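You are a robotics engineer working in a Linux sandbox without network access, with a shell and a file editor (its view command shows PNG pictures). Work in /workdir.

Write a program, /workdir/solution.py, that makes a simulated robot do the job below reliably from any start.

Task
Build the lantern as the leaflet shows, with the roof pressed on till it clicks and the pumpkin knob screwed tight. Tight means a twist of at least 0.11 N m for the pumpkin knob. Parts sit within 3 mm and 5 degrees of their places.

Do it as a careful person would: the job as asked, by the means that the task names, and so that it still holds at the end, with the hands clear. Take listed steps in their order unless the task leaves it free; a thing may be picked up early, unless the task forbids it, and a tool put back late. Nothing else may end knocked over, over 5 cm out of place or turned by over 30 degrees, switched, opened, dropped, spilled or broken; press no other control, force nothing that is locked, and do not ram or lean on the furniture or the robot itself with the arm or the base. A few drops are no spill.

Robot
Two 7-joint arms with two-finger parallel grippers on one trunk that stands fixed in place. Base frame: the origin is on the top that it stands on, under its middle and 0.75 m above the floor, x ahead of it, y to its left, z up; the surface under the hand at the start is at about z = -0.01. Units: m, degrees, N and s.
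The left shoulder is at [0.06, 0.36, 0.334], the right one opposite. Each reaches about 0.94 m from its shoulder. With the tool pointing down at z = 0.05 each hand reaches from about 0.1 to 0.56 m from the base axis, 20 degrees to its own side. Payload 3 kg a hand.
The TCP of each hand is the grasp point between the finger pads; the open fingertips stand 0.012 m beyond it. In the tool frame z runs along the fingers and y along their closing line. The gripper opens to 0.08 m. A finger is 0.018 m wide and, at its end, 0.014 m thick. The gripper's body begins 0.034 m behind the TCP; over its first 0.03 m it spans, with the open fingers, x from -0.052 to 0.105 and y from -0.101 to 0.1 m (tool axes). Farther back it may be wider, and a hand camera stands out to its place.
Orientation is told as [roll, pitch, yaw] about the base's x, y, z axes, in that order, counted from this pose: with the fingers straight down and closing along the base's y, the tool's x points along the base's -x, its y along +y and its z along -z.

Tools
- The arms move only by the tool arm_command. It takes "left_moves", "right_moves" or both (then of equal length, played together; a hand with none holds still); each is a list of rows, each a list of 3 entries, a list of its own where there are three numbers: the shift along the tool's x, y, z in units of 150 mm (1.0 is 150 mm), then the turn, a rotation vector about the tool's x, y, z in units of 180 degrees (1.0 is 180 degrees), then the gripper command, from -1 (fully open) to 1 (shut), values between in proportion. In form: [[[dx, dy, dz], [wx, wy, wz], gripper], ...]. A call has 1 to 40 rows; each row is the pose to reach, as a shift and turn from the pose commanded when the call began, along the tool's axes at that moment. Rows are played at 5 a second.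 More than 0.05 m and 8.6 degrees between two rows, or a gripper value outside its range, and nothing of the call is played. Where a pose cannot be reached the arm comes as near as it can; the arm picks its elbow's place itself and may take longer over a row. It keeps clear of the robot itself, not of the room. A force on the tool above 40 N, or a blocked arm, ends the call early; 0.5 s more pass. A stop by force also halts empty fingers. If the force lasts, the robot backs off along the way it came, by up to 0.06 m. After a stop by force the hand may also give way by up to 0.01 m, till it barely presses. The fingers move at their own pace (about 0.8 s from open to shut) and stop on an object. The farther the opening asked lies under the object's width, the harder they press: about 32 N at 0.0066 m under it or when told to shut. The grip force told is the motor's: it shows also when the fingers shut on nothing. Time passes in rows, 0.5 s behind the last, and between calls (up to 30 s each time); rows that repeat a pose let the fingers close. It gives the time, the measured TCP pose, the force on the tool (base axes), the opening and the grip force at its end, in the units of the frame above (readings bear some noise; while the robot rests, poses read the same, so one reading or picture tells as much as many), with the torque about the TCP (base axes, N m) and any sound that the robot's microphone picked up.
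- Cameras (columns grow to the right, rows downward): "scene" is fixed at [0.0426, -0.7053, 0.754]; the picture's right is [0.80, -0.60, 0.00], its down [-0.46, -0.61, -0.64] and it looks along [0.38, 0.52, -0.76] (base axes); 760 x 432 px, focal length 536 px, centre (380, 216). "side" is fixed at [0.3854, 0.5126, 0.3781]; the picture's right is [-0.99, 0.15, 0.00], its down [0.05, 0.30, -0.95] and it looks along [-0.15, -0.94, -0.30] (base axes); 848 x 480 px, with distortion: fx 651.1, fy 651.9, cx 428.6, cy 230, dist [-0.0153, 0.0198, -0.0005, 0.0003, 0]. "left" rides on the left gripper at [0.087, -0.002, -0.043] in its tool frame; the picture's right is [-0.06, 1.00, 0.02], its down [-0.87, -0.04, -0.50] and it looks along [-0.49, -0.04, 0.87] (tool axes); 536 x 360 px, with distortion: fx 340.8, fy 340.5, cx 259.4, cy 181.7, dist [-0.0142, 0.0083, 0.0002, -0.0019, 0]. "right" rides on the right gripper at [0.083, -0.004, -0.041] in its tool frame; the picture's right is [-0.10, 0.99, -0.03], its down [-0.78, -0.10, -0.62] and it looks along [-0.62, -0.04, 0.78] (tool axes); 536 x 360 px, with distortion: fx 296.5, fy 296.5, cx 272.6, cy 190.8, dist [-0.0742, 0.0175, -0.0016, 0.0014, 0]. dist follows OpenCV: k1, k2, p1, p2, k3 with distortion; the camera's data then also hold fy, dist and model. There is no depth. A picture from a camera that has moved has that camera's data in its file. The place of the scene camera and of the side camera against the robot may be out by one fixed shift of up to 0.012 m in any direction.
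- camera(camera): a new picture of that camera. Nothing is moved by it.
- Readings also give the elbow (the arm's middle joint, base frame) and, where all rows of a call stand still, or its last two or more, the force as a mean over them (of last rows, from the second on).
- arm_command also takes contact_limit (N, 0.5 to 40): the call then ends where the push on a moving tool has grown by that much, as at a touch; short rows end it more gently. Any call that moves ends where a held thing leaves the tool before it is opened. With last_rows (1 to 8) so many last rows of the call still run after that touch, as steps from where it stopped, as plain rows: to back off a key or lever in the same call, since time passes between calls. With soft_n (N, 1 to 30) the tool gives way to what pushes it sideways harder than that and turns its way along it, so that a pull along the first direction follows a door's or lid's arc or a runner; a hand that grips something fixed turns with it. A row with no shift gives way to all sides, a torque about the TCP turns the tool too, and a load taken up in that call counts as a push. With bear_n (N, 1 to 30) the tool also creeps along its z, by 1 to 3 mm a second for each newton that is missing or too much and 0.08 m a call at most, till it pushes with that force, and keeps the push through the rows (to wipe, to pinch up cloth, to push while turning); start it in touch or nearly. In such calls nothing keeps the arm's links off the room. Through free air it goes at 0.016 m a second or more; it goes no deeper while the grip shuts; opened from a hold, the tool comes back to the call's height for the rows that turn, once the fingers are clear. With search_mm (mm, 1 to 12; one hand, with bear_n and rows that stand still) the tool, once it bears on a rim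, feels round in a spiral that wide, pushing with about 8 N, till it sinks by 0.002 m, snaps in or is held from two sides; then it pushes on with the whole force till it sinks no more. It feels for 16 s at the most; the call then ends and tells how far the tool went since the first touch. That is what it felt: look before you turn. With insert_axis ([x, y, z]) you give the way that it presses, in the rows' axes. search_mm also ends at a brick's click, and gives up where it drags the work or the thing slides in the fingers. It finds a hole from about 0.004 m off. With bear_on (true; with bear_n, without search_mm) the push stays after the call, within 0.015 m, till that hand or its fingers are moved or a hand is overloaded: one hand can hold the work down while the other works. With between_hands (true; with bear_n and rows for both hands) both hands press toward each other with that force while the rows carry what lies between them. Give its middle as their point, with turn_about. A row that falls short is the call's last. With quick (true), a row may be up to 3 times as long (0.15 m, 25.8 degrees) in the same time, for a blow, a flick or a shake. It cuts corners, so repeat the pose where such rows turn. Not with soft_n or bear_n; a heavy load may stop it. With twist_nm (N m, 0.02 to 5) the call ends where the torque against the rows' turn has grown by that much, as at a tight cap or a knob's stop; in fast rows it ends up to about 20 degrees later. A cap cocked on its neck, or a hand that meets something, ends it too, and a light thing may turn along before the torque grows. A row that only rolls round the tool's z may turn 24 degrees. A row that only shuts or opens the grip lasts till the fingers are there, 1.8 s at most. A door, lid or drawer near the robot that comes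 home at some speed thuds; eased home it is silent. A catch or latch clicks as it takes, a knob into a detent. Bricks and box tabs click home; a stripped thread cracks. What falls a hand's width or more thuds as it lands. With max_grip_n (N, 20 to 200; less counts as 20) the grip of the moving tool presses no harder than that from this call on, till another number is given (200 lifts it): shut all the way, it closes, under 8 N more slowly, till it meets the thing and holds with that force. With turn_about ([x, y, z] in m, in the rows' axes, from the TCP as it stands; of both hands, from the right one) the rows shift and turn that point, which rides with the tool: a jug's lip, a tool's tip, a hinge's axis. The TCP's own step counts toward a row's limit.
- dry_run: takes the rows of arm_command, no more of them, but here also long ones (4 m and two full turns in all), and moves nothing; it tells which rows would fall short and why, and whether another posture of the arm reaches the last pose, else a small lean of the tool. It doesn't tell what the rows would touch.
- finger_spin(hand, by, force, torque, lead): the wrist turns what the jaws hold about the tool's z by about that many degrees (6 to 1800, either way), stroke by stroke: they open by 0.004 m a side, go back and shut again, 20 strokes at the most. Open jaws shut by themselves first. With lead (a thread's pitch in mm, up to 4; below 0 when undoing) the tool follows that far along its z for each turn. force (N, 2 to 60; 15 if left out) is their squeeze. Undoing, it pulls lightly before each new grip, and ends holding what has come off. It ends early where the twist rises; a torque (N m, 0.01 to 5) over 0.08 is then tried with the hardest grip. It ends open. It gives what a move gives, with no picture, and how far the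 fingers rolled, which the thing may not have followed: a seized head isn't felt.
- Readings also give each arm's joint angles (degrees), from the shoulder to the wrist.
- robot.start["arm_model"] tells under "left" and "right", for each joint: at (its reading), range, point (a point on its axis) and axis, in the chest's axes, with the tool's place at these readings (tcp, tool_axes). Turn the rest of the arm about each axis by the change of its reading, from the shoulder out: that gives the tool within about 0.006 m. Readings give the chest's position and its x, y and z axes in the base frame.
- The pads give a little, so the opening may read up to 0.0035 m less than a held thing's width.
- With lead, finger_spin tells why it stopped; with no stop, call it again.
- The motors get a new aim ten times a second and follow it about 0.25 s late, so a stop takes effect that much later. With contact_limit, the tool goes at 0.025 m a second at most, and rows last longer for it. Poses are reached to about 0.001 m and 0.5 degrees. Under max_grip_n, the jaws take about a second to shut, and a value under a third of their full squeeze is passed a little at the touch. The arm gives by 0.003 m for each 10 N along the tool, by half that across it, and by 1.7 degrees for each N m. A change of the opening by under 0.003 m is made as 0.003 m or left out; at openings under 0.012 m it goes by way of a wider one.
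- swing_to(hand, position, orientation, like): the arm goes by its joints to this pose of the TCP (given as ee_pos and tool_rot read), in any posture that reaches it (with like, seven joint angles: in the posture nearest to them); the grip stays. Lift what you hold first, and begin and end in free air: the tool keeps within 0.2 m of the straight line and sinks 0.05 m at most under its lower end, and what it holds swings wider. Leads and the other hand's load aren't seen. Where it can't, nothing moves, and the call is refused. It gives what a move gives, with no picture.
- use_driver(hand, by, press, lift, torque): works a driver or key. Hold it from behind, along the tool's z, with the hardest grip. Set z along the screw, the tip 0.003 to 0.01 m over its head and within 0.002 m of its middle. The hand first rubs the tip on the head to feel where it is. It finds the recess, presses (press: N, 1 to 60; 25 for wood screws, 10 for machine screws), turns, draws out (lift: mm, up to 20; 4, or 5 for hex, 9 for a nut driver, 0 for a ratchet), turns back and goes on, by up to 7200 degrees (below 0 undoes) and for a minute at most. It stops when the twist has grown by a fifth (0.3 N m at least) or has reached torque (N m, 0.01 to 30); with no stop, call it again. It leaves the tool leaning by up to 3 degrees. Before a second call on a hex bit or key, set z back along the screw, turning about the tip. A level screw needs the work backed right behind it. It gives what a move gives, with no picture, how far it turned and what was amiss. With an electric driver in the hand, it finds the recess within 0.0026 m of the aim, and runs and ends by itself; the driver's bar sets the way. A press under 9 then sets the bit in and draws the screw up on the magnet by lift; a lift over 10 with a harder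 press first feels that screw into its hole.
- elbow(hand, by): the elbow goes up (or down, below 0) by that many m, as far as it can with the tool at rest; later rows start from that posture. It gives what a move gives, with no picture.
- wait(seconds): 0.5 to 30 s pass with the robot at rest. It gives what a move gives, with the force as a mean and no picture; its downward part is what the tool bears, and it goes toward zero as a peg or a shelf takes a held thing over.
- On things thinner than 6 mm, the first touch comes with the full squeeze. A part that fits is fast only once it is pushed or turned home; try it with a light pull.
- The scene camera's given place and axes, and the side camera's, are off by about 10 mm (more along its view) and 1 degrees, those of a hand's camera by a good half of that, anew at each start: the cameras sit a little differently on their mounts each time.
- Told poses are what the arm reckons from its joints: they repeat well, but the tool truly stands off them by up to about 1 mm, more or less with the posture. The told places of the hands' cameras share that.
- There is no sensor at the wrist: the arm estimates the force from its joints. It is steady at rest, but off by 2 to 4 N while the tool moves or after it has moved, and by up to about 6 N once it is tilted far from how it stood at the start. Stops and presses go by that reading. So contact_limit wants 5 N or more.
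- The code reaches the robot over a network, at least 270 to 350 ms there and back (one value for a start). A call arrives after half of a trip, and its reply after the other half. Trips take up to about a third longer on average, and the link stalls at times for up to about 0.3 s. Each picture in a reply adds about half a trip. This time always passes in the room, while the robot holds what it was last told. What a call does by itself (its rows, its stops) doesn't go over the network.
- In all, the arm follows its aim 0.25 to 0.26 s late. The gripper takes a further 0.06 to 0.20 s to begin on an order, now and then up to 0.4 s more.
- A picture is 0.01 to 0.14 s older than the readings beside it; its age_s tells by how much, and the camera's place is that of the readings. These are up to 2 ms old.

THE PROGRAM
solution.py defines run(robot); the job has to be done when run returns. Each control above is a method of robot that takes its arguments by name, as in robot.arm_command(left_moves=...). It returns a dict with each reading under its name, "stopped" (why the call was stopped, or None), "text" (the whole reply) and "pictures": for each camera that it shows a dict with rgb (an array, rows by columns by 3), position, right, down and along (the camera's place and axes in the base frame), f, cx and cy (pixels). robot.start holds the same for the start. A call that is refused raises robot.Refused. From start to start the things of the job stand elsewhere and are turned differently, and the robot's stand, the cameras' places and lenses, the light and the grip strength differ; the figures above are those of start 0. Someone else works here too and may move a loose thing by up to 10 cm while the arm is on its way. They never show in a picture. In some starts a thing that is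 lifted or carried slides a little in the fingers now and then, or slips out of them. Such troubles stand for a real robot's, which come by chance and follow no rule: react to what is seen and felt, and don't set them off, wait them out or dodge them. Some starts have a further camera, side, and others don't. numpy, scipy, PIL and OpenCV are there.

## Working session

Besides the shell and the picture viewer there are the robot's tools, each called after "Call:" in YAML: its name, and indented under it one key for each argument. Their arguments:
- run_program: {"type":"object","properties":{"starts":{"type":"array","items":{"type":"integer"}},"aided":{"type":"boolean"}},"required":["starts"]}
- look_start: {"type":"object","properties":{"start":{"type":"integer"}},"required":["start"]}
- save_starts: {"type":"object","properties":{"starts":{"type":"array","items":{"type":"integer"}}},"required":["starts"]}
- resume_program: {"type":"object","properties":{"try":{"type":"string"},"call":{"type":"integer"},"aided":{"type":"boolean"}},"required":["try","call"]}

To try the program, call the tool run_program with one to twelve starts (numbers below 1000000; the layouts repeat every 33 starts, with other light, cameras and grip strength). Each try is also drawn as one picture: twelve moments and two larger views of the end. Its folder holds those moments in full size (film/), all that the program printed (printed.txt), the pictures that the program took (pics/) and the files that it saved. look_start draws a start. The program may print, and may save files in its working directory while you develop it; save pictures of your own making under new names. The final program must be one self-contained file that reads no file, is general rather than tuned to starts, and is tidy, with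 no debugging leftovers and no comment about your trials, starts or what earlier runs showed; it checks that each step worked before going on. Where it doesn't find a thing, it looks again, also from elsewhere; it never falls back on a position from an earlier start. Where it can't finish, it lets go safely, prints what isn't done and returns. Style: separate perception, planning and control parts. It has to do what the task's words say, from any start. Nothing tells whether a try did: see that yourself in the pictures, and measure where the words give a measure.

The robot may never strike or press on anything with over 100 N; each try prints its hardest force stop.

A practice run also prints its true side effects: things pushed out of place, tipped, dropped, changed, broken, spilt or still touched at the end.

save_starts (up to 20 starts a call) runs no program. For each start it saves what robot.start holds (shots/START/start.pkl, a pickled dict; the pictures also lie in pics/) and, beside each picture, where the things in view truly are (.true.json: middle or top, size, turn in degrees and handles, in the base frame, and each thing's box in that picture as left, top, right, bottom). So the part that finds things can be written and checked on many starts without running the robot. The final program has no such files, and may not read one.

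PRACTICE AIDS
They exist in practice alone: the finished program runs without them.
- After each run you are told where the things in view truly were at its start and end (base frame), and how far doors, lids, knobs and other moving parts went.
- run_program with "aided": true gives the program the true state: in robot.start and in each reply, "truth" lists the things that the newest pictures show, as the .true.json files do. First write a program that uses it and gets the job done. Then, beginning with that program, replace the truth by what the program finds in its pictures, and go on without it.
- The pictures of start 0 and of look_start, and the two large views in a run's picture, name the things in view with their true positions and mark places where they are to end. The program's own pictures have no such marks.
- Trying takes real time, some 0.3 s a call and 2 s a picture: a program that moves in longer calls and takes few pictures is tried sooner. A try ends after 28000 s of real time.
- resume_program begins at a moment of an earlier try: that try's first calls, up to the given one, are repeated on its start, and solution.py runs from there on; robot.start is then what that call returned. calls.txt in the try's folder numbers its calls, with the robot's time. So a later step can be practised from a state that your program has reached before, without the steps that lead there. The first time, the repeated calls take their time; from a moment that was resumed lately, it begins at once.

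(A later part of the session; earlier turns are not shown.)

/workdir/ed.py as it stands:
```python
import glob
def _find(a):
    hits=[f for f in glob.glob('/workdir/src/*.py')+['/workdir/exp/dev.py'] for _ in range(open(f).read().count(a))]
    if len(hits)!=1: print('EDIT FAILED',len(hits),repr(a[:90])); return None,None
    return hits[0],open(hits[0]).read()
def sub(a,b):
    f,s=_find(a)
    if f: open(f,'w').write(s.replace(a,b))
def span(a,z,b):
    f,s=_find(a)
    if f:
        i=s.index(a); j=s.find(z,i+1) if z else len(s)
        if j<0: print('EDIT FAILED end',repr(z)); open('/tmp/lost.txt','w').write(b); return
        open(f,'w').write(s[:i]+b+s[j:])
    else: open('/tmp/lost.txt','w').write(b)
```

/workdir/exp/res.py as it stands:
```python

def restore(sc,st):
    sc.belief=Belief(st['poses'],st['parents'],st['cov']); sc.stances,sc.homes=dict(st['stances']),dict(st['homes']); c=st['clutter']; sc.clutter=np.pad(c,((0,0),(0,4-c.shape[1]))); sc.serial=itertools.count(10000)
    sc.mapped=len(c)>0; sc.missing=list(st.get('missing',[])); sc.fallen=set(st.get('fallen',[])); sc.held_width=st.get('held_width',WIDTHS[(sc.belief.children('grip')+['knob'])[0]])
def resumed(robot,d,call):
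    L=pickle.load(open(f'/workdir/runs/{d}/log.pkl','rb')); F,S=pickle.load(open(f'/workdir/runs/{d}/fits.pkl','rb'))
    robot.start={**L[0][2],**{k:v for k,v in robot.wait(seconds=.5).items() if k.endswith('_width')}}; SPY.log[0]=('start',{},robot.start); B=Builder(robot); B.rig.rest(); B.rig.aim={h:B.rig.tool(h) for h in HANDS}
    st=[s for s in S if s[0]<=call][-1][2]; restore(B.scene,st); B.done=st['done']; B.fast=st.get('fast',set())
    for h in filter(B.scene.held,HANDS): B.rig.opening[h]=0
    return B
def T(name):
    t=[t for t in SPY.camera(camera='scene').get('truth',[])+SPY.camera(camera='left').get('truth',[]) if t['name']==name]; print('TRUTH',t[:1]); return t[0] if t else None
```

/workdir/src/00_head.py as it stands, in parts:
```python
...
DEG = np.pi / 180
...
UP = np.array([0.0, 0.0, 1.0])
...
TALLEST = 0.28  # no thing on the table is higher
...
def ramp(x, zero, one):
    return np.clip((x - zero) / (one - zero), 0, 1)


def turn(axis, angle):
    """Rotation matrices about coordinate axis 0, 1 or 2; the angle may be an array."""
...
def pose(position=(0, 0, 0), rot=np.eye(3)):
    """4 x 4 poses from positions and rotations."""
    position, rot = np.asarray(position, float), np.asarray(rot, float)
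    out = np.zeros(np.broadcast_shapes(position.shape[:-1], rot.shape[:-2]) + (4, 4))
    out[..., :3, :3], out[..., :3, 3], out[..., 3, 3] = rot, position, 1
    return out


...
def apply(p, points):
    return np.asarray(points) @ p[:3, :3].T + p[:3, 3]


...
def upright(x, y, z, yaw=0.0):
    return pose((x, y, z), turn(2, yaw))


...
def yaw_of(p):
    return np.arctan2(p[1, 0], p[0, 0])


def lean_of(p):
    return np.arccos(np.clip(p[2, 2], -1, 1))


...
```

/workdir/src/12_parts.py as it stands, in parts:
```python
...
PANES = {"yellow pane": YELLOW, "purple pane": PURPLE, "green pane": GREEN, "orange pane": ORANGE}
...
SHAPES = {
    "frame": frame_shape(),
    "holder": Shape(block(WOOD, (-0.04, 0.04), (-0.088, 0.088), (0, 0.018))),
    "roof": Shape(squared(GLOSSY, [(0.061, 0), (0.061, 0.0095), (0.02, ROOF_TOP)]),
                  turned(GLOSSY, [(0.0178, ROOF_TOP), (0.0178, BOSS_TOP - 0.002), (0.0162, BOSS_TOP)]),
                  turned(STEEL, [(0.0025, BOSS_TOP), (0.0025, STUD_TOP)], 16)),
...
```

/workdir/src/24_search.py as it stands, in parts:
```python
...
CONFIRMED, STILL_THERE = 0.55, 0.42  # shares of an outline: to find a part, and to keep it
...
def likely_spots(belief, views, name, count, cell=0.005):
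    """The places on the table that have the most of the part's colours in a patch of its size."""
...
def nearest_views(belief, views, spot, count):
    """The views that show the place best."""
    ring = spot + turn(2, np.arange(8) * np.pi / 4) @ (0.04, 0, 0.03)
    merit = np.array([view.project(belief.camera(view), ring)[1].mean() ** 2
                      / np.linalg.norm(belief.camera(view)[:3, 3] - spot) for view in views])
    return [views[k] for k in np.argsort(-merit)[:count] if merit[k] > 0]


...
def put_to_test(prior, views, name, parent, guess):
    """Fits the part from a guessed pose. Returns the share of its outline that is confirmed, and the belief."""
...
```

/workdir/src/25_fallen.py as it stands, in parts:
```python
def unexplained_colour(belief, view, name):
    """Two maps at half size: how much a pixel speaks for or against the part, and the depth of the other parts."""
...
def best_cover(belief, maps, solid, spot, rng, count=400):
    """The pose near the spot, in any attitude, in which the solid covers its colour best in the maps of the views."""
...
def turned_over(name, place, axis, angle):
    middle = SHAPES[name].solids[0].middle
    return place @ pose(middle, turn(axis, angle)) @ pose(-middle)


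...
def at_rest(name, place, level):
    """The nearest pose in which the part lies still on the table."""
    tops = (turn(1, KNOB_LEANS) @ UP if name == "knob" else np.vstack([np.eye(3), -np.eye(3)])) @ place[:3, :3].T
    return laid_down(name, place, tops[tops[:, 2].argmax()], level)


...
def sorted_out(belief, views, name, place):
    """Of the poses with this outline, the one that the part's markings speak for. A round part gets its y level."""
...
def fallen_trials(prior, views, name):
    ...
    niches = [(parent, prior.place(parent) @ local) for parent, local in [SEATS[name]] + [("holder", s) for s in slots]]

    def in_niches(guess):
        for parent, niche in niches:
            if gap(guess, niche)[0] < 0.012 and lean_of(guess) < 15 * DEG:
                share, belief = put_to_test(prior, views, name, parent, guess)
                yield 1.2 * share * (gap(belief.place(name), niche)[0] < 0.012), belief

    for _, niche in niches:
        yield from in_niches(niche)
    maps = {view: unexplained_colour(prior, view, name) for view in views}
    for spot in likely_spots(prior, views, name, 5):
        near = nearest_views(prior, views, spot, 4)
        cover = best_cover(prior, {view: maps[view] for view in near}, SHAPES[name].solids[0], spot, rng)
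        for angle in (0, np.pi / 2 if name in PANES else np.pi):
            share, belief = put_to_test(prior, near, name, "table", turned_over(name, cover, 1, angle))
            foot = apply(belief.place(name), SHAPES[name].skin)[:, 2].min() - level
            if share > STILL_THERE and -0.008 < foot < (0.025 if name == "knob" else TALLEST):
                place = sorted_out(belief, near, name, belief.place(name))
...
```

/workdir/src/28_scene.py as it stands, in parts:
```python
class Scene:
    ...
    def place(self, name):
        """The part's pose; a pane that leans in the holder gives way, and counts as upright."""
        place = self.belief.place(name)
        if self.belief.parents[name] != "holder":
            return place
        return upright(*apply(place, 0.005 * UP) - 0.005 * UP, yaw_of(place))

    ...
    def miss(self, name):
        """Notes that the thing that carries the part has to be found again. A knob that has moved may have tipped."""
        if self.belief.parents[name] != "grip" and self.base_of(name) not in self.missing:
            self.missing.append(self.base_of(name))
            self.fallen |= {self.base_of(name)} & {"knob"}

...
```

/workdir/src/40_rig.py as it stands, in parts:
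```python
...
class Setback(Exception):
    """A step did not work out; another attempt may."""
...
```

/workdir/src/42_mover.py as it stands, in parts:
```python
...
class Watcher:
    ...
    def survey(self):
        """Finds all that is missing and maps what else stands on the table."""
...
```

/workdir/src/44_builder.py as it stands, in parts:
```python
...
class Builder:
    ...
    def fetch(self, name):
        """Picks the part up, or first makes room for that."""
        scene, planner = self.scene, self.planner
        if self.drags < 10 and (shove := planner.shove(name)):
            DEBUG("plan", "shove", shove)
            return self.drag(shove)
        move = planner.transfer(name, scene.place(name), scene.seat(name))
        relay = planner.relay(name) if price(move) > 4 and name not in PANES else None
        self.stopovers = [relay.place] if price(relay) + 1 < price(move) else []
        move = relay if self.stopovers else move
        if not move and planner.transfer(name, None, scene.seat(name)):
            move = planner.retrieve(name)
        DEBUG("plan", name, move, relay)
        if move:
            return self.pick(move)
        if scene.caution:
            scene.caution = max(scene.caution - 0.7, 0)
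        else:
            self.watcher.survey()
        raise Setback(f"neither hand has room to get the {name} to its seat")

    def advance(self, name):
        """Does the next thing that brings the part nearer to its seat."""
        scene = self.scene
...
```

```bash
cd /workdir && cat > /tmp/e.py <<'EOF'
from ed import *
sub('''    for _, niche in niches:
        yield from in_niches(niche)
''','''    for parent, niche in niches:
        for lean in (0, -4, 4, -8, 8) if parent == "holder" else (0,):
            yield from in_niches(niche @ pose(rot=turn(0, lean * DEG)))
''')
sub('''        return upright(*apply(place, 0.005 * UP) - 0.005 * UP, yaw_of(place))''',
'''        pivot = (0.005 + 0.03 * ramp(lean_of(place), 5 * DEG, 11 * DEG)) * UP
        return upright(*apply(place, pivot) - pivot, yaw_of(place))''')
sub('''        else:
            self.watcher.survey()
        raise Setback(f"neither''','''        else:
            self.watcher.survey()
            if name in scene.fallen:
                scene.miss(name)
        raise Setback(f"neither''')
EOF
PYTHONPATH=. python3 /tmp/e.py; sed -i '/^b=sc.belief; place/,$d' t39.py; python3 t39.py
```

```text
[]
[]
0.0 frame [ 0.217 -0.16   0.043] [ 0. -0.  1.] [-0.855  0.518  0.   ]
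0.44 holder [ 0.343 -0.365  0.035] [-0.124  0.018  0.992] [-0.98   0.153 -0.125]
0.93 holder [ 0.342 -0.364  0.036] [-0.142  0.021  0.99 ] [-0.979  0.148 -0.143]
0.37 holder [ 0.35  -0.367  0.036] [ 0.077 -0.011  0.997] [-0.986  0.147  0.078]
0.9 holder [ 0.342 -0.364  0.036] [-0.143  0.021  0.99 ] [-0.978  0.148 -0.144]
0.37 holder [ 0.35  -0.367  0.036] [ 0.077 -0.011  0.997] [-0.986  0.147  0.078]
0.67 table [ 0.342 -0.364  0.036] [-0.151  0.025  0.988] [ 0.977 -0.146  0.153]
0.33 table [ 0.338 -0.364  0.029] [ 0. -0.  1.] [ 0.983 -0.181 -0.   ]
0.87 holder [ 0.342 -0.364  0.036] [-0.15   0.025  0.988] [ 0.977 -0.146  0.153]
0.58 table [ 0.344 -0.36   0.03 ] [ 0.149  0.989 -0.019] [ 0.977 -0.144  0.159]
0.35 table [ 0.337 -0.359  0.035] [ 0.178  0.984 -0.   ] [ 0.984 -0.178 -0.   ]
--- holder
0.0 frame [ 0.217 -0.16   0.043] [ 0. -0.  1.] [-0.855  0.518  0.   ]
0.22 holder [ 0.347 -0.366  0.036] [ 0.    -0.002  1.   ] [-0.988  0.152  0.001]
1.09 holder [ 0.342 -0.365  0.035] [-0.143  0.021  0.99 ] [-0.979  0.143 -0.144]
0.2 holder [ 0.351 -0.368  0.036] [ 0.113 -0.019  0.993] [-0.982  0.152  0.115]
1.1 holder [ 0.342 -0.365  0.035] [-0.144  0.021  0.989] [-0.979  0.143 -0.145]
0.28 holder [ 0.352 -0.368  0.036] [ 0.135 -0.022  0.991] [-0.98   0.147  0.136]
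0.84 table [ 0.343 -0.365  0.034] [-0.153  0.022  0.988] [ 0.977 -0.144  0.155]
0.36 table [ 0.338 -0.364  0.029] [ 0. -0.  1.] [ 0.99  -0.141 -0.   ]
1.13 holder [ 0.343 -0.365  0.034] [-0.152  0.022  0.988] [ 0.978 -0.144  0.154]
0.7 table [ 0.343 -0.37   0.029] [-0.147 -0.989 -0.001] [ 0.978 -0.146  0.15 ]
0.26 table [ 0.338 -0.366  0.035] [-0.148 -0.989 -0.   ] [ 0.989 -0.148 -0.   ]
--- holder
2.7713394264982902 1.9911559519975677 2.543128490447998
```

```bash
cd /workdir && cat > /tmp/e.py <<'EOF'
from ed import *
span('''    maps = {view: unexplained_colour(prior, view, name) for view in views}''',None,'''    maps, guesses = {view: unexplained_colour(prior, view, name) for view in views}, [prior.place(name)]
    for spot in likely_spots(prior, views, name, 5):
        near = nearest_views(prior, views, spot, 4)
        cover = best_cover(prior, {view: maps[view] for view in near}, SHAPES[name].solids[0], spot, rng)
        guesses += [cover, turned_over(name, cover, 1, np.pi / 2 if name in PANES else np.pi)]
    for guess in guesses:
        near = nearest_views(prior, views, apply(guess, SHAPES[name].middle) * (1, 1, 0), 4)
        share, belief = put_to_test(prior, near, name, "table", guess)
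        foot = apply(belief.place(name), SHAPES[name].skin)[:, 2].min() - level
        if share > STILL_THERE and -0.008 < foot < (0.025 if name == "knob" else TALLEST):
            place = sorted_out(belief, near, name, belief.place(name))
            share, belief = put_to_test(prior, near, name, "table", place)
            yield 0.9 * share, belief
            yield put_to_test(prior, near, name, "table", at_rest(name, place, level))
            yield from in_niches(place)


''')
EOF
PYTHONPATH=. python3 /tmp/e.py; python3 t39.py | tail -18; ./mk exp/dev.py && echo built
```

```text
0.35 table [ 0.337 -0.359  0.035] [ 0.178  0.984 -0.   ] [ 0.984 -0.178 -0.   ]
--- holder
0.0 frame [ 0.217 -0.16   0.043] [ 0. -0.  1.] [-0.855  0.518  0.   ]
0.22 holder [ 0.347 -0.366  0.036] [ 0.    -0.002  1.   ] [-0.988  0.152  0.001]
1.09 holder [ 0.342 -0.365  0.035] [-0.143  0.021  0.99 ] [-0.979  0.143 -0.144]
0.2 holder [ 0.351 -0.368  0.036] [ 0.113 -0.019  0.993] [-0.982  0.152  0.115]
1.1 holder [ 0.342 -0.365  0.035] [-0.144  0.021  0.989] [-0.979  0.143 -0.145]
0.28 holder [ 0.352 -0.368  0.036] [ 0.135 -0.022  0.991] [-0.98   0.147  0.136]
0.85 table [ 0.343 -0.365  0.034] [-0.151  0.023  0.988] [-0.978  0.144 -0.153]
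0.54 table [ 0.337 -0.364  0.029] [ 0. -0.  1.] [-0.989  0.145  0.   ]
1.13 holder [ 0.343 -0.365  0.034] [-0.151  0.022  0.988] [-0.978  0.144 -0.153]
0.84 table [ 0.343 -0.365  0.034] [-0.153  0.022  0.988] [ 0.977 -0.144  0.155]
0.36 table [ 0.338 -0.364  0.029] [ 0. -0.  1.] [ 0.99  -0.141 -0.   ]
1.13 holder [ 0.343 -0.365  0.034] [-0.152  0.022  0.988] [ 0.978 -0.144  0.154]
0.7 table [ 0.343 -0.37   0.029] [-0.147 -0.989 -0.001] [ 0.978 -0.146  0.15 ]
0.26 table [ 0.338 -0.366  0.035] [-0.148 -0.989 -0.   ] [ 0.989 -0.148 -0.   ]
--- holder
2.7761259856471265 1.9935696950885329 2.615574598312378
built
```

Call:
run_program:
  starts: [243,244,245,246,247,248,249,250,251,252,253,254]
  aided: true

```text
start 243: the program ran to its end; ended at 2101 s after 1279 calls; force stops 0; side effects: none; picture: runs/047_start243/film.png
truly, at the start (base frame, m): lantern frame middle [0.236, -0.244, 0.037], turned 139.0 degrees; battery candle middle [0.406, -0.17, 0.027], turned 59.0 degrees; orange pane middle [0.342, -0.459, 0.036], turned 59.0 degrees; green pane middle [0.224, -0.388, 0.036], turned -121.0 degrees; purple pane middle [0.307, -0.437, 0.036], turned 59.0 degrees; yellow pane middle [0.263, -0.411, 0.036], turned -121.0 degrees; lantern roof middle [0.308, -0.027, 0.022], turned -113.0 degrees; pumpkin knob middle [0.362, -0.272, 0.006], turned -106.0 degrees; skeleton leaflet middle [0.383, -0.74, 0.124], turned -114.0 degrees; skeleton arm middle [0.207, -0.585, 0.087], turned -96.0 degrees; skeleton arm middle [0.163, -0.58, 0.087], turned -96.0 degrees; lantern leaflet middle [0.571, -0.306, 0.124], turned -101.0 degrees; pane holder middle [0.285, -0.424, 0.0], turned -121.0 degrees; limb holder middle [0.162, -0.584, 0.026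], turned -96.0 degrees; thumb knob middle [0.416, 0.071, 0.011], turned 126.0 degrees; skeleton leg middle [0.088, -0.553, 0.036], turned -96.0 degrees
truly, at the end (base frame, m): lantern frame middle [0.236, -0.214, 0.037], turned 132.0 degrees; battery candle middle [0.235, -0.215, 0.041], turned 41.0 degrees; orange pane middle [0.2, -0.247, 0.044], turned -48.0 degrees; green pane middle [0.268, -0.25, 0.044], turned 42.0 degrees; purple pane middle [0.271, -0.182, 0.044], turned 132.0 degrees; yellow pane middle [0.203, -0.179, 0.044], turned -138.0 degrees; lantern roof middle [0.236, -0.214, 0.107], turned -138.0 degrees; pumpkin knob middle [0.236, -0.214, 0.144], turned -42.0 degrees; pane holder middle [0.285, -0.424, 0.0], turned -121.0 degrees; lantern leaflet middle [0.571, -0.306, 0.124], turned -101.0 degrees; thumb knob middle [0.416, 0.071, 0.011], turned 126.0 degrees; skeleton arm middle [0.207, -0.585, 0.087], turned -96.0 degrees; skeleton arm middle [0.163, -0.58, 0.087], turned -96.0 degrees; skeleton leg middle [0.088, -0.553, 0.036], turned -96.0 degrees; green spider leg middle [0.375, 0.136, 0.024], turned -96.0 degrees; limb holder middle [0.162, -0.584, 0.026], turned -96.0 degrees

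start 244: the program ran to its end; ended at 1159 s after 762 calls; force stops 0; side effects: none; picture: runs/047_start244/film.png
truly, at the start (base frame, m): lantern frame middle [0.344, -0.138, 0.037], turned -159.0 degrees; battery candle middle [0.216, -0.283, 0.026], turned 149.0 degrees; orange pane middle [0.179, 0.047, 0.035], turned 86.0 degrees; green pane middle [0.133, 0.05, 0.035], turned -94.0 degrees; purple pane middle [0.229, 0.044, 0.035], turned 86.0 degrees; yellow pane middle [0.27, 0.041, 0.035], turned -94.0 degrees; lantern roof middle [0.35, -0.302, 0.022], turned -1.0 degrees; pumpkin knob middle [0.256, -0.189, 0.005], turned -92.0 degrees; lantern leaflet middle [0.583, -0.105, 0.123], turned -81.0 degrees; thumb knob middle [0.412, 0.148, 0.01], turned 115.0 degrees; skeleton arm middle [0.277, -0.496, 0.086], turned -84.0 degrees; skeleton arm middle [0.233, -0.501, 0.086], turned -84.0 degrees; green spider leg middle [0.297, 0.243, 0.023], turned -84.0 degrees; pane holder middle [0.204, 0.046, 0.0], turned -94.0 degrees; skeleton leaflet middle [0.475, -0.668, 0.123], turned -90.0 degrees; green spider leg middle [0.255, 0.239, 0.023], turned -84.0 degrees
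truly, at the end (base frame, m): lantern frame middle [0.343, -0.138, 0.037], turned -175.0 degrees; battery candle middle [0.343, -0.138, 0.04], turned 170.0 degrees; orange pane middle [0.295, -0.142, 0.043], turned 95.0 degrees; green pane middle [0.348, -0.186, 0.043], turned -175.0 degrees; purple pane middle [0.392, -0.134, 0.043], turned 94.0 degrees; yellow pane middle [0.339, -0.09, 0.043], turned -175.0 degrees; lantern roof middle [0.343, -0.138, 0.107], turned 4.0 degrees; pumpkin knob middle [0.343, -0.138, 0.144], turned 131.0 degrees; pane holder middle [0.204, 0.046, 0.0], turned -94.0 degrees; lantern leaflet middle [0.583, -0.105, 0.123], turned -81.0 degrees; thumb knob middle [0.412, 0.148, 0.01], turned 115.0 degrees; green spider leg middle [0.171, 0.23, 0.023], turned -84.0 degrees; green spider leg middle [0.213, 0.235, 0.023], turned -84.0 degrees; skeleton leg middle [0.154, -0.489, 0.035], turned -84.0 degrees; skeleton arm middle [0.277, -0.496, 0.086], turned -84.0 degrees; green spider leg middle [0.255, 0.239, 0.023], turned -84.0 degrees

start 245: the program ran to its end; ended at 1162 s after 683 calls; force stops 0; side effects: none; picture: runs/047_start245/film.png
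truly, at the start (base frame, m): lantern frame middle [0.21, -0.252, 0.041], turned 44.0 degrees; battery candle middle [0.195, -0.062, 0.03], turned 79.0 degrees; orange pane middle [0.37, 0.016, 0.039], turned -111.0 degrees; green pane middle [0.324, 0.034, 0.039], turned -111.0 degrees; purple pane middle [0.281, 0.051, 0.039], turned -111.0 degrees; yellow pane middle [0.409, 0.001, 0.039], turned -111.0 degrees; lantern roof middle [0.385, -0.28, 0.026], turned -12.0 degrees; pumpkin knob middle [0.362, -0.066, 0.009], turned 91.0 degrees; skeleton arm middle [0.32, -0.498, 0.09], turned -83.0 degrees; lantern leaflet middle [0.608, -0.143, 0.127], turned -82.0 degrees; skeleton arm middle [0.276, -0.503, 0.09], turned -83.0 degrees; skeleton leaflet middle [0.544, -0.63, 0.127], turned -84.0 degrees; limb holder middle [0.276, -0.507, 0.03], turned -83.0 degrees; skeleton leg middle [0.203, -0.54, 0.039], turned -83.0 degrees; skeleton leg middle [0.197, -0.492, 0.039], turned -83.0 degrees; stone tomb middle [0.274, -0.651, 0.084], turned -64.0 degrees
truly, at the end (base frame, m): lantern frame middle [0.211, -0.148, 0.041], turned 39.0 degrees; battery candle middle [0.211, -0.148, 0.044], turned 13.0 degrees; orange pane middle [0.174, -0.178, 0.047], turned -51.0 degrees; green pane middle [0.242, -0.185, 0.047], turned -141.0 degrees; purple pane middle [0.248, -0.117, 0.047], turned -51.0 degrees; yellow pane middle [0.181, -0.111, 0.047], turned -141.0 degrees; lantern roof middle [0.211, -0.148, 0.111], turned 39.0 degrees; pumpkin knob middle [0.211, -0.148, 0.148], turned 71.0 degrees; skeleton arm middle [0.32, -0.498, 0.09], turned -83.0 degrees; skeleton arm middle [0.276, -0.503, 0.09], turned -83.0 degrees; pane holder middle [0.347, 0.025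, 0.004], turned -112.0 degrees; limb holder middle [0.276, -0.507, 0.03], turned -83.0 degrees; lantern leaflet middle [0.608, -0.143, 0.127], turned -82.0 degrees; skeleton leg middle [0.197, -0.492, 0.039], turned -83.0 degrees; skeleton leg middle [0.203, -0.54, 0.039], turned -83.0 degrees; skeleton leaflet middle [0.544, -0.63, 0.127], turned -84.0 degrees

start 246: the program ran to its end; ended at 1355 s after 782 calls; force stops 0; side effects: none; picture: runs/047_start246/film.png
truly, at the start (base frame, m): lantern frame middle [0.337, -0.322, 0.036], turned -60.0 degrees; battery candle middle [0.06, -0.554, 0.026], turned 178.0 degrees; orange pane middle [0.246, -0.174, 0.035], turned 86.0 degrees; green pane middle [0.296, -0.177, 0.035], turned 86.0 degrees; purple pane middle [0.337, -0.18, 0.035], turned -94.0 degrees; yellow pane middle [0.2, -0.171, 0.035], turned -94.0 degrees; lantern roof middle [0.267, -0.527, 0.021], turned -86.0 degrees; pumpkin knob middle [0.18, -0.257, 0.005], turned 144.0 degrees; lantern leaflet middle [0.576, -0.218, 0.123], turned -98.0 degrees; thumb knob middle [0.46, -0.005, 0.01], turned 72.0 degrees; green spider leg middle [0.365, 0.046, 0.023], turned -94.0 degrees; sweet dish middle [0.471, 0.129, 0.005], turned 55.0 degrees; skeleton arm middle [0.216, -0.678, 0.086], turned -94.0 degrees; spider leaflet middle [0.641, 0.239, 0.123], turned -94.0 degrees; green spider leg middle [0.324, 0.049, 0.023], turned -94.0 degrees; skeleton arm middle [0.172, -0.675, 0.086], turned -94.0 degrees
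truly, at the end (base frame, m): lantern frame middle [0.337, -0.322, 0.036], turned -66.0 degrees; battery candle middle [0.337, -0.321, 0.04], turned 22.0 degrees; orange pane middle [0.293, -0.342, 0.043], turned -66.0 degrees; green pane middle [0.358, -0.366, 0.043], turned 24.0 degrees; purple pane middle [0.381, -0.302, 0.043], turned -66.0 degrees; yellow pane middle [0.317, -0.278, 0.043], turned -156.0 degrees; lantern roof middle [0.337, -0.322, 0.106], turned 24.0 degrees; pumpkin knob middle [0.337, -0.322, 0.143], turned -161.0 degrees; pane holder middle [0.271, -0.176, -0.001], turned -94.0 degrees; lantern leaflet middle [0.576, -0.218, 0.123], turned -98.0 degrees; skeleton arm middle [0.216, -0.678, 0.086], turned -94.0 degrees; thumb knob middle [0.46, -0.005, 0.01], turned 72.0 degrees; skeleton arm middle [0.172, -0.675, 0.086], turned -94.0 degrees; green spider leg middle [0.365, 0.046, 0.023], turned -94.0 degrees; green spider leg middle [0.324, 0.049, 0.023], turned -94.0 degrees; skeleton leaflet middle [0.39, -0.822, 0.123], turned -87.0 degrees

start 247: the program ran to its end; ended at 1719 s after 934 calls; force stops 0; side effects: none; picture: runs/047_start247/film.png
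truly, at the start (base frame, m): lantern frame middle [0.248, -0.222, 0.042], turned -66.0 degrees; battery candle middle [0.07, -0.231, 0.031], turned -66.0 degrees; orange pane middle [0.151, 0.012, 0.041], turned 83.0 degrees; green pane middle [0.197, 0.007, 0.041], turned -97.0 degrees; purple pane middle [0.288, -0.005, 0.041], turned -97.0 degrees; yellow pane middle [0.247, 0.0, 0.041], turned 83.0 degrees; lantern roof middle [0.307, -0.422, 0.027], turned -9.0 degrees; pumpkin knob middle [0.139, -0.474, 0.01], turned 54.0 degrees; skeleton arm middle [0.192, -0.564, 0.092], turned -96.0 degrees; skeleton arm middle [0.148, -0.56, 0.092], turned -96.0 degrees; skeleton leaflet middle [0.319, -0.76, 0.129], turned -104.0 degrees; limb holder middle [0.147, -0.564, 0.031], turned -96.0 degrees; lantern leaflet middle [0.524, -0.28, 0.129], turned -96.0 degrees; thumb knob middle [0.463, 0.047, 0.015], turned 72.0 degrees; skeleton leg middle [0.074, -0.532, 0.041], turned -96.0 degrees; skeleton leg middle [0.068, -0.579, 0.041], turned -96.0 degrees
truly, at the end (base frame, m): lantern frame middle [0.248, -0.221, 0.042], turned -77.0 degrees; battery candle middle [0.248, -0.222, 0.045], turned -104.0 degrees; orange pane middle [0.201, -0.233, 0.049], turned -77.0 degrees; green pane middle [0.259, -0.268, 0.049], turned -167.0 degrees; purple pane middle [0.295, -0.21, 0.049], turned -77.0 degrees; yellow pane middle [0.237, -0.174, 0.049], turned 13.0 degrees; lantern roof middle [0.248, -0.221, 0.112], turned 103.0 degrees; pumpkin knob middle [0.248, -0.221, 0.149], turned 69.0 degrees; pane holder middle [0.262, -0.001, 0.005], turned -97.0 degrees; lantern leaflet middle [0.524, -0.28, 0.129], turned -96.0 degrees; skeleton arm middle [0.192, -0.564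, 0.092], turned -96.0 degrees; skeleton arm middle [0.148, -0.56, 0.092], turned -96.0 degrees; skull middle [-0.054, -0.516, 0.019], turned -106.0 degrees; skeleton leg middle [0.074, -0.532, 0.041], turned -96.0 degrees; thumb knob middle [0.463, 0.047, 0.015], turned 72.0 degrees; limb holder middle [0.147, -0.564, 0.031], turned -96.0 degrees

start 248: the program ran to its end; ended at 1065 s after 669 calls; force stops 0; side effects: none; picture: runs/047_start248/film.png
truly, at the start (base frame, m): lantern frame middle [0.305, -0.522, 0.046], turned 17.0 degrees; battery candle middle [0.121, -0.562, 0.035], turned -174.0 degrees; orange pane middle [0.362, -0.355, 0.044], turned 52.0 degrees; green pane middle [0.289, -0.299, 0.044], turned -128.0 degrees; purple pane middle [0.253, -0.271, 0.044], turned -128.0 degrees; yellow pane middle [0.329, -0.33, 0.044], turned 52.0 degrees; lantern roof middle [0.352, -0.727, 0.031], turned 178.0 degrees; pumpkin knob middle [0.143, -0.731, 0.014], turned -103.0 degrees; spider leaflet middle [0.617, 0.092, 0.132], turned -90.0 degrees; lantern leaflet middle [0.582, -0.459, 0.132], turned -90.0 degrees; sweet dish middle [0.453, -0.089, 0.014], turned 96.0 degrees; green spider leg middle [0.357, -0.121, 0.032], turned -90.0 degrees; green spider leg middle [0.315, -0.121, 0.032], turned -90.0 degrees; thumb knob middle [0.462, -0.215, 0.019], turned 92.0 degrees; green leg holder middle [0.294, -0.093, 0.012], turned -90.0 degrees; green spider leg middle [0.273, -0.121, 0.032], turned -90.0 degrees
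truly, at the end (base frame, m): lantern frame middle [0.306, -0.521, 0.046], turned 8.0 degrees; battery candle middle [0.306, -0.521, 0.049], turned 180.0 degrees; orange pane middle [0.258, -0.529, 0.052], turned -81.0 degrees; green pane middle [0.313, -0.569, 0.052], turned -171.0 degrees; purple pane middle [0.354, -0.514, 0.052], turned 98.0 degrees; yellow pane middle [0.298, -0.474, 0.052], turned 9.0 degrees; lantern roof middle [0.306, -0.521, 0.116], turned -82.0 degrees; pumpkin knob middle [0.306, -0.521, 0.153], turned 10.0 degrees; green spider leg middle [0.273, -0.121, 0.032], turned -90.0 degrees; green spider leg middle [0.231, -0.122, 0.032], turned -90.0 degrees; pane holder middle [0.309, -0.314, 0.009], turned -128.0 degrees; green spider leg middle [0.315, -0.121, 0.032], turned -90.0 degrees; green spider leg middle [0.357, -0.121, 0.032], turned -90.0 degrees; green leg holder middle [0.294, -0.093, 0.012], turned -90.0 degrees; thumb knob middle [0.462, -0.215, 0.019], turned 92.0 degrees; lantern leaflet middle [0.582, -0.459, 0.132], turned -90.0 degrees

start 249: the program ran to its end; ended at 1128 s after 691 calls; force stops 0; side effects: none; picture: runs/047_start249/film.png
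truly, at the start (base frame, m): lantern frame middle [0.309, -0.186, 0.043], turned -4.0 degrees; battery candle middle [0.149, -0.157, 0.033], turned 30.0 degrees; orange pane middle [0.325, -0.399, 0.042], turned -163.0 degrees; green pane middle [0.296, -0.307, 0.042], turned -163.0 degrees; purple pane middle [0.31, -0.351, 0.042], turned -163.0 degrees; yellow pane middle [0.337, -0.439, 0.042], turned -163.0 degrees; lantern roof middle [0.138, -0.019, 0.028], turned 180.0 degrees; pumpkin knob middle [0.084, -0.139, 0.012], turned 165.0 degrees; lantern leaflet middle [0.521, -0.171, 0.13], turned -95.0 degrees; skeleton leaflet middle [0.369, -0.664, 0.13], turned -135.0 degrees; skeleton arm middle [0.179, -0.548, 0.093], turned -91.0 degrees; pane holder middle [0.317, -0.375, 0.006], turned -163.0 degrees; thumb knob middle [0.358, 0.067, 0.017], turned 86.0 degrees; skeleton arm middle [0.135, -0.547, 0.093], turned -91.0 degrees; limb holder middle [0.134, -0.551, 0.032], turned -91.0 degrees
truly, at the end (base frame, m): lantern frame middle [0.309, -0.185, 0.043], turned -10.0 degrees; battery candle middle [0.309, -0.186, 0.047], turned 35.0 degrees; orange pane middle [0.261, -0.177, 0.05], turned -100.0 degrees; green pane middle [0.301, -0.232, 0.05], turned 170.0 degrees; purple pane middle [0.356, -0.193, 0.05], turned -100.0 degrees; yellow pane middle [0.317, -0.137, 0.05], turned 170.0 degrees; lantern roof middle [0.309, -0.185, 0.113], turned -100.0 degrees; pumpkin knob middle [0.309, -0.185, 0.15], turned 154.0 degrees; lantern leaflet middle [0.521, -0.171, 0.13], turned -95.0 degrees; pane holder middle [0.317, -0.375, 0.006], turned -163.0 degrees; thumb knob middle [0.358, 0.067, 0.017], turned 86.0 degrees; skeleton arm middle [0.179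, -0.548, 0.093], turned -91.0 degrees; skeleton leaflet middle [0.369, -0.664, 0.13], turned -135.0 degrees; skeleton arm middle [0.135, -0.547, 0.093], turned -91.0 degrees; green spider leg middle [0.292, 0.183, 0.03], turned -91.0 degrees; green spider leg middle [0.25, 0.184, 0.03], turned -91.0 degrees

start 250: the program ran to its end; ended at 1239 s after 770 calls; force stops 0; side effects: none; picture: runs/047_start250/film.png
truly, at the start (base frame, m): lantern frame middle [0.231, -0.222, 0.037], turned -97.0 degrees; battery candle middle [0.423, -0.181, 0.027], turned -11.0 degrees; orange pane middle [0.403, -0.408, 0.036], turned 90.0 degrees; green pane middle [0.311, -0.408, 0.036], turned -90.0 degrees; purple pane middle [0.265, -0.408, 0.036], turned -90.0 degrees; yellow pane middle [0.361, -0.408, 0.036], turned 90.0 degrees; lantern roof middle [0.322, 0.003, 0.022], turned -97.0 degrees; pumpkin knob middle [0.193, -0.483, 0.006], turned -41.0 degrees; lantern leaflet middle [0.585, -0.198, 0.124], turned -96.0 degrees; skeleton arm middle [0.242, -0.575, 0.087], turned -92.0 degrees; skeleton arm middle [0.198, -0.574, 0.087], turned -92.0 degrees; thumb knob middle [0.448, 0.065, 0.011], turned 120.0 degrees; limb holder middle [0.198, -0.578, 0.026], turned -92.0 degrees; pane holder middle [0.336, -0.408, 0.0], turned -90.0 degrees; skeleton leaflet middle [0.446, -0.767, 0.124], turned -73.0 degrees; skeleton leg middle [0.122, -0.552, 0.036], turned -92.0 degrees
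truly, at the end (base frame, m): lantern frame middle [0.231, -0.222, 0.037], turned -112.0 degrees; battery candle middle [0.23, -0.222, 0.041], turned -92.0 degrees; orange pane middle [0.186, -0.204, 0.044], turned 69.0 degrees; green pane middle [0.214, -0.267, 0.044], turned 159.0 degrees; purple pane middle [0.276, -0.239, 0.044], turned -112.0 degrees; yellow pane middle [0.248, -0.177, 0.044], turned -22.0 degrees; lantern roof middle [0.231, -0.222, 0.108], turned 158.0 degrees; pumpkin knob middle [0.231, -0.222, 0.144], turned 42.0 degrees; pane holder middle [0.334, -0.408, 0.0], turned -90.0 degrees; lantern leaflet middle [0.585, -0.198, 0.124], turned -96.0 degrees; skeleton arm middle [0.198, -0.574, 0.087], turned -92.0 degrees; skeleton arm middle [0.242, -0.575, 0.087], turned -92.0 degrees; skeleton leg middle [0.122, -0.552, 0.036], turned -92.0 degrees; limb holder middle [0.198, -0.578, 0.026], turned -92.0 degrees; thumb knob middle [0.448, 0.065, 0.011], turned 120.0 degrees; green spider leg middle [0.235, 0.159, 0.024], turned -92.0 degrees

start 251: the program ran to its end; ended at 1246 s after 739 calls; force stops 0; side effects: none; picture: runs/047_start251/film.png
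truly, at the start (base frame, m): lantern frame middle [0.357, -0.302, 0.037], turned -101.0 degrees; battery candle middle [0.322, -0.415, 0.026], turned 13.0 degrees; orange pane middle [0.215, -0.091, 0.035], turned 76.0 degrees; green pane middle [0.349, -0.123, 0.035], turned -104.0 degrees; purple pane middle [0.259, -0.102, 0.035], turned -104.0 degrees; yellow pane middle [0.308, -0.114, 0.035], turned 76.0 degrees; lantern roof middle [0.348, -0.517, 0.022], turned -86.0 degrees; pumpkin knob middle [0.133, -0.517, 0.005], turned -33.0 degrees; thumb knob middle [0.372, -0.015, 0.01], turned 137.0 degrees; lantern leaflet middle [0.614, -0.33, 0.123], turned -89.0 degrees; skeleton arm middle [0.322, -0.675, 0.086], turned -83.0 degrees; sweet dish middle [0.426, 0.119, 0.005], turned 97.0 degrees; skeleton arm middle [0.278, -0.68, 0.086], turned -83.0 degrees; green spider leg middle [0.33, 0.065, 0.023], turned -83.0 degrees; pane holder middle [0.284, -0.108, 0.0], turned -104.0 degrees; green spider leg middle [0.288, 0.06, 0.023], turned -83.0 degrees
truly, at the end (base frame, m): lantern frame middle [0.357, -0.301, 0.037], turned -106.0 degrees; battery candle middle [0.357, -0.302, 0.04], turned 11.0 degrees; orange pane middle [0.343, -0.347, 0.043], turned 164.0 degrees; green pane middle [0.403, -0.314, 0.043], turned -106.0 degrees; purple pane middle [0.37, -0.255, 0.043], turned 164.0 degrees; yellow pane middle [0.311, -0.288, 0.043], turned -106.0 degrees; lantern roof middle [0.357, -0.301, 0.107], turned 73.0 degrees; pumpkin knob middle [0.357, -0.301, 0.144], turned 10.0 degrees; pane holder middle [0.284, -0.108, 0.0], turned -104.0 degrees; green spider leg middle [0.205, 0.05, 0.023], turned -83.0 degrees; lantern leaflet middle [0.614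, -0.33, 0.123], turned -89.0 degrees; green spider leg middle [0.246, 0.055, 0.023], turned -83.0 degrees; green spider leg middle [0.288, 0.06, 0.023], turned -83.0 degrees; thumb knob middle [0.372, -0.015, 0.01], turned 137.0 degrees; green leg holder middle [0.264, 0.086, 0.003], turned -83.0 degrees; green spider leg middle [0.33, 0.065, 0.023], turned -83.0 degrees

start 252: the program ran to its end; ended at 1175 s after 739 calls; force stops 0; side effects: none; picture: runs/047_start252/film.png
truly, at the start (base frame, m): lantern frame middle [0.4, -0.092, 0.042], turned -34.0 degrees; battery candle middle [0.201, -0.065, 0.032], turned -17.0 degrees; orange pane middle [0.25, 0.057, 0.041], turned 119.0 degrees; green pane middle [0.29, 0.079, 0.041], turned -61.0 degrees; purple pane middle [0.371, 0.124, 0.041], turned -61.0 degrees; yellow pane middle [0.334, 0.103, 0.041], turned 119.0 degrees; lantern roof middle [0.346, -0.308, 0.027], turned -38.0 degrees; pumpkin knob middle [0.173, -0.215, 0.011], turned -123.0 degrees; thumb knob middle [0.463, 0.197, 0.016], turned 100.0 degrees; lantern leaflet middle [0.596, -0.094, 0.129], turned -92.0 degrees; green spider leg middle [0.361, 0.267, 0.029], turned -89.0 degrees; sweet dish middle [0.459, 0.337, 0.011], turned 74.0 degrees; green spider leg middle [0.319, 0.266, 0.029], turned -89.0 degrees; pane holder middle [0.312, 0.091, 0.005], turned -61.0 degrees; skeleton leaflet middle [0.491, -0.634, 0.129], turned -119.0 degrees; green spider leg middle [0.277, 0.266, 0.029], turned -89.0 degrees
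truly, at the end (base frame, m): lantern frame middle [0.402, -0.091, 0.042], turned -49.0 degrees; battery candle middle [0.401, -0.091, 0.046], turned -80.0 degrees; orange pane middle [0.365, -0.123, 0.049], turned 131.0 degrees; green pane middle [0.434, -0.127, 0.049], turned -139.0 degrees; purple pane middle [0.438, -0.059, 0.049], turned -49.0 degrees; yellow pane middle [0.37, -0.055, 0.049], turned 41.0 degrees; lantern roof middle [0.402, -0.091, 0.112], turned -49.0 degrees; pumpkin knob middle [0.402, -0.091, 0.149], turned -157.0 degrees; lantern leaflet middle [0.596, -0.094, 0.129], turned -92.0 degrees; pane holder middle [0.312, 0.091, 0.005], turned -61.0 degrees; thumb knob middle [0.463, 0.197, 0.016], turned 100.0 degrees; green spider leg middle [0.361, 0.267, 0.029], turned -89.0 degrees; green spider leg middle [0.319, 0.266, 0.029], turned -89.0 degrees; green spider leg middle [0.277, 0.266, 0.029], turned -89.0 degrees; green spider leg middle [0.235, 0.265, 0.029], turned -89.0 degrees; green leg holder middle [0.297, 0.294, 0.009], turned -89.0 degrees

start 253: the program ran to its end; ended at 1109 s after 703 calls; force stops 0; side effects: none; picture: runs/047_start253/film.png
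truly, at the start (base frame, m): lantern frame middle [0.243, -0.134, 0.044], turned -178.0 degrees; battery candle middle [0.325, -0.278, 0.034], turned 94.0 degrees; orange pane middle [0.383, -0.221, 0.043], turned 169.0 degrees; green pane middle [0.41, -0.085, 0.043], turned -11.0 degrees; purple pane middle [0.392, -0.175, 0.043], turned -11.0 degrees; yellow pane middle [0.402, -0.126, 0.043], turned 169.0 degrees; lantern roof middle [0.215, 0.029, 0.029], turned -177.0 degrees; pumpkin knob middle [0.201, -0.319, 0.013], turned -16.0 degrees; skeleton arm middle [0.284, -0.475, 0.094], turned -88.0 degrees; skeleton arm middle [0.24, -0.477, 0.094], turned -88.0 degrees; lantern leaflet middle [0.615, -0.047, 0.131], turned -93.0 degrees; skeleton leaflet middle [0.482, -0.631, 0.131], turned -94.0 degrees; limb holder middle [0.24, -0.481, 0.033], turned -88.0 degrees; skeleton leg middle [0.162, -0.459, 0.043], turned -88.0 degrees; skeleton leg middle [0.164, -0.507, 0.043], turned -88.0 degrees; pane holder middle [0.397, -0.151, 0.007], turned -11.0 degrees
truly, at the end (base frame, m): lantern frame middle [0.243, -0.134, 0.044], turned 171.0 degrees; battery candle middle [0.243, -0.134, 0.048], turned -94.0 degrees; orange pane middle [0.195, -0.127, 0.051], turned -99.0 degrees; green pane middle [0.236, -0.181, 0.051], turned 171.0 degrees; purple pane middle [0.291, -0.14, 0.051], turned 81.0 degrees; yellow pane middle [0.25, -0.086, 0.051], turned -9.0 degrees; lantern roof middle [0.243, -0.134, 0.114], turned 171.0 degrees; pumpkin knob middle [0.243, -0.134, 0.151], turned -145.0 degrees; pane holder middle [0.397, -0.15, 0.007], turned -12.0 degrees; skeleton arm middle [0.284, -0.475, 0.094], turned -88.0 degrees; skeleton arm middle [0.24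, -0.477, 0.094], turned -88.0 degrees; limb holder middle [0.24, -0.481, 0.033], turned -88.0 degrees; lantern leaflet middle [0.615, -0.047, 0.131], turned -93.0 degrees; skeleton leg middle [0.162, -0.459, 0.043], turned -88.0 degrees; skeleton leg middle [0.164, -0.507, 0.043], turned -88.0 degrees; skeleton leaflet middle [0.482, -0.631, 0.131], turned -94.0 degrees

start 254: the program ran to its end; ended at 1229 s after 703 calls; force stops 0; side effects: none; picture: runs/047_start254/film.png
truly, at the start (base frame, m): lantern frame middle [0.318, -0.426, 0.041], turned 106.0 degrees; battery candle middle [0.018, -0.531, 0.03], turned -27.0 degrees; orange pane middle [0.344, -0.224, 0.039], turned 75.0 degrees; green pane middle [0.255, -0.201, 0.039], turned -105.0 degrees; purple pane middle [0.21, -0.189, 0.039], turned -105.0 degrees; yellow pane middle [0.303, -0.213, 0.039], turned 75.0 degrees; lantern roof middle [0.285, -0.593, 0.026], turned -90.0 degrees; pumpkin knob middle [0.1, -0.634, 0.009], turned 52.0 degrees; spider leaflet middle [0.553, 0.118, 0.127], turned -83.0 degrees; lantern leaflet middle [0.525, -0.427, 0.127], turned -97.0 degrees; sweet dish middle [0.406, -0.025, 0.009], turned 94.0 degrees; skeleton arm middle [0.189, -0.805, 0.09], turned -92.0 degrees; thumb knob middle [0.341, -0.136, 0.014], turned 93.0 degrees; green spider leg middle [0.307, -0.074, 0.027], turned -92.0 degrees; spider body middle [0.317, 0.108, 0.02], turned -54.0 degrees
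truly, at the end (base frame, m): lantern frame middle [0.317, -0.393, 0.041], turned 102.0 degrees; battery candle middle [0.317, -0.393, 0.044], turned 75.0 degrees; orange pane middle [0.27, -0.403, 0.047], turned -78.0 degrees; green pane middle [0.327, -0.44, 0.047], turned -168.0 degrees; yellow pane middle [0.306, -0.345, 0.047], turned -168.0 degrees; lantern roof middle [0.317, -0.393, 0.111], turned -78.0 degrees; pumpkin knob middle [0.317, -0.393, 0.147], turned 168.0 degrees; lantern leaflet middle [0.525, -0.427, 0.127], turned -97.0 degrees; pane holder middle [0.278, -0.207, 0.004], turned -105.0 degrees; thumb knob middle [0.341, -0.136, 0.014], turned 93.0 degrees; green spider leg middle [0.307, -0.074, 0.027], turned -92.0 degrees; green spider leg middle [0.265, -0.073, 0.027], turned -92.0 degrees; green spider leg middle [0.223, -0.072, 0.027], turned -92.0 degrees; green spider leg middle [0.181, -0.071, 0.027], turned -92.0 degrees; skeleton arm middle [0.189, -0.805, 0.09], turned -92.0 degrees; green leg holder middle [0.245, -0.044, 0.007], turned -92.0 degrees
```

```bash
cd /workdir; for d in runs/047_*; do echo "== $d"; grep -h "^Setback\|^CRASH\|^The \|^Not fit" $d/printed.txt | cut -c1-110 | uniq -c | head -14; done
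```

```text
== runs/047_start243
      1 Setback: the frame was not where it had been
      1 Setback: the orange pane met something on the way to its seat
      1 Setback: the orange pane does not go into its seat
      3 Setback: the knob was not where it had been
      1 The lantern is built.
== runs/047_start244
      1 Setback: the frame was not where it had been
      1 The lantern is built.
== runs/047_start245
      1 The lantern is built.
== runs/047_start246
      1 Setback: the right arm cannot go on from this posture
      1 Setback: the orange pane was not where it had been
      1 Setback: the frame was not where it had been
      1 The lantern is built.
== runs/047_start247
      1 Setback: the left hand did not get hold of the candle
      1 Setback: the candle slipped out of the fingers
      4 Setback: neither hand has room to get the knob to its seat
      1 The lantern is built.
== runs/047_start248
      1 The lantern is built.
== runs/047_start249
      1 The lantern is built.
== runs/047_start250
      1 Setback: the yellow pane slipped out of the fingers
      1 Setback: the right arm cannot go on from this posture
      1 The lantern is built.
== runs/047_start251
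      1 The lantern is built.
== runs/047_start252
      1 Setback: the roof was not where it had been
      1 Setback: the roof slipped out of the fingers
      1 Setback: the frame was not where it had been
      1 The lantern is built.
== runs/047_start253
      1 The lantern is built.
== runs/047_start254
      1 The lantern is built.
```

```bash
cd /workdir && grep -c "PLAN shove" runs/047_start{243,245,254,246}/printed.txt; grep "seated purple" runs/047_start254/printed.txt | cut -c1-100; grep -n "^STEP\|^Setback\|PLAN\|^  depth\|^  find" runs/047_start243/printed.txt | sed -n '/STEP orange/,$p' | cut -c1-170 | head -70
```

```text
runs/047_start243/printed.txt:1
runs/047_start245/printed.txt:1
runs/047_start254/printed.txt:1
runs/047_start246/printed.txt:0
  seated purple pane [[-0.0, -0.04, 0.63], [0.13, -0.0, 0.86], [0.06, -0.02, 0.74], [0.06, -0.02, 0.
369:STEP orange pane at 327 cpu 87
370:  PLAN orange pane [('left', 'orange', 4.4, 3, [4.0, -0.0, 69.0], [-0.7, 0.0, -0.7], [-53, 81, -30, -43, -17, 140, 79]), None]
383:STEP orange pane at 339 cpu 90
397:Setback: the frame was not where it had been
398:STEP orange pane at 349 cpu 97
407:  find frame [0.73 0.73 0.72 0.72]
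408:STEP orange pane at 359 cpu 102
450:  depth orange pane [[-0.1, -0.05, 3.14], [-0.07, -0.0, 3.92], [-0.08, -0.03, 3.53], [-0.08, -0.02, 3.53]]
496:  depth orange pane [[0.55, -0.27, 3.88], [0.64, -0.16, 4.05], [0.6, -0.22, 3.97], [0.59, -0.21, 3.96]]
509:Setback: the orange pane met something on the way to its seat
510:STEP orange pane at 433 cpu 114
511:  PLAN handover [('left', 'orange', 1.7, 3, [11.0, 0.0, 72.0], [-0.8, -0.0, -0.6], [-8, -3, 2, -152, -72, 106, -63]), ('right', 'orange', 1.7, 3, [-32.0, 0.0, 12.0], 
529:STEP orange pane at 450 cpu 116
530:  PLAN handover [('right', 'orange', 1.8, 3, [-32.0, -0.0, 12.0], [-0.0, -0.0, 1.0], [-39, 78, 80, -146, 15, 190, 97]), ('left', 'orange', 1.8, 3, [15.0, -0.0, 65.0],
552:STEP orange pane at 471 cpu 118
595:  depth orange pane [[0.16, -0.48, 3.48], [0.2, -0.43, 3.53], [0.18, -0.46, 3.51], [0.18, -0.46, 3.5]]
647:  depth orange pane [[0.06, 0.09, 3.54], [0.12, 0.16, 3.19], [0.09, 0.12, 3.37], [0.09, 0.13, 3.36]]
680:  depth orange pane [[0.12, 0.48, 3.51], [0.14, 0.51, 3.83], [0.13, 0.5, 3.67], [0.13, 0.5, 3.67]]
718:  depth orange pane [[-0.3, -0.14, 3.53], [-0.35, -0.21, 3.73], [-0.33, -0.17, 3.63], [-0.33, -0.18, 3.64]]
751:  depth orange pane [[0.47, -0.41, 3.82], [0.38, -0.53, 4.0], [0.42, -0.47, 3.91], [0.43, -0.47, 3.91]]
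803:  depth orange pane [[-1.18, 0.88, 3.6], [-1.46, 0.53, 4.0], [-1.32, 0.71, 3.8], [-1.31, 0.7, 3.8]]
831:  depth orange pane [[-0.49, -0.38, 3.33], [0.36, 0.69, 3.56], [-0.05, 0.14, 3.45], [-0.08, 0.17, 3.44]]
869:  depth orange pane [[0.58, 0.51, 3.56], [-0.24, -0.48, 3.4], [0.15, 0.03, 3.48], [0.19, 0.0, 3.49]]
882:Setback: the orange pane does not go into its seat
883:STEP orange pane at 751 cpu 139
884:  PLAN handover [('left', 'orange', 1.7, 3, [12.0, 0.0, 66.0], [-0.5, 0.0, -0.9], [-7, -1, 4, -156, -86, 99, -43]), ('right', 'orange', 1.7, 3, [-32.0, 0.0, 12.0], [-
906:STEP orange pane at 772 cpu 142
907:  PLAN handover [('right', 'orange', 1.6, 3, [-32.0, -0.0, 12.0], [-0.0, -0.0, 1.0], [8, -1, -3, -156, 81, 106, 46]), ('left', 'orange', 1.6, 3, [15.0, 0.0, 65.0], [-
934:STEP orange pane at 794 cpu 145
971:  depth orange pane [[-0.15, 0.22, 3.99], [-0.29, 0.05, 3.8], [-0.22, 0.14, 3.89], [-0.22, 0.13, 3.9]]
979:STEP roof at 831 cpu 148
980:  PLAN roof [('left', 'roof', 0.0, 35, [0.0, 0.0, 47.0], [0.0, 0.0, -1.0], [-57, 22, 0, -143, 0, 165, 11]), None]
994:STEP roof at 844 cpu 149
1046:  depth roof [[0.25, 0.17, 4.64], [0.44, 0.01, 4.15], [0.26, -0.0, 4.61], [0.42, 0.19, 4.19]]
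1059:STEP knob at 899 cpu 153
1060:  PLAN knob [('left', 'knob', 0.4, 30, [0.0, 0.0, 16.0], [0.0, 0.0, -1.0], [-80, 55, 18, -86, -23, 138, 143]), None]
1073:STEP knob at 911 cpu 154
1103:Setback: the knob was not where it had been
1104:STEP knob at 926 cpu 158
1125:Setback: the knob was not where it had been
1126:STEP knob at 937 cpu 160
1147:Setback: the knob was not where it had been
1148:STEP knob at 948 cpu 163
1159:STEP knob at 958 cpu 163
1168:  find knob [0.88 0.87 0.87 0.79]
1175:  find knob [0.84 0.84 0.84 0.75]
1176:STEP knob at 976 cpu 167
1177:  PLAN knob [('left', 'knob', 0.2, 30, [0.0, 0.0, 16.0], [0.0, 0.0, -1.0], [-65, 24, -5, -151, 23, 174, 95]), None]
1190:STEP knob at 988 cpu 168
1242:  depth knob [[0.07, 0.35, 3.0], [0.07, 0.35, 2.97], [0.07, 0.35, 2.96], [0.07, 0.35, 3.01]]
```

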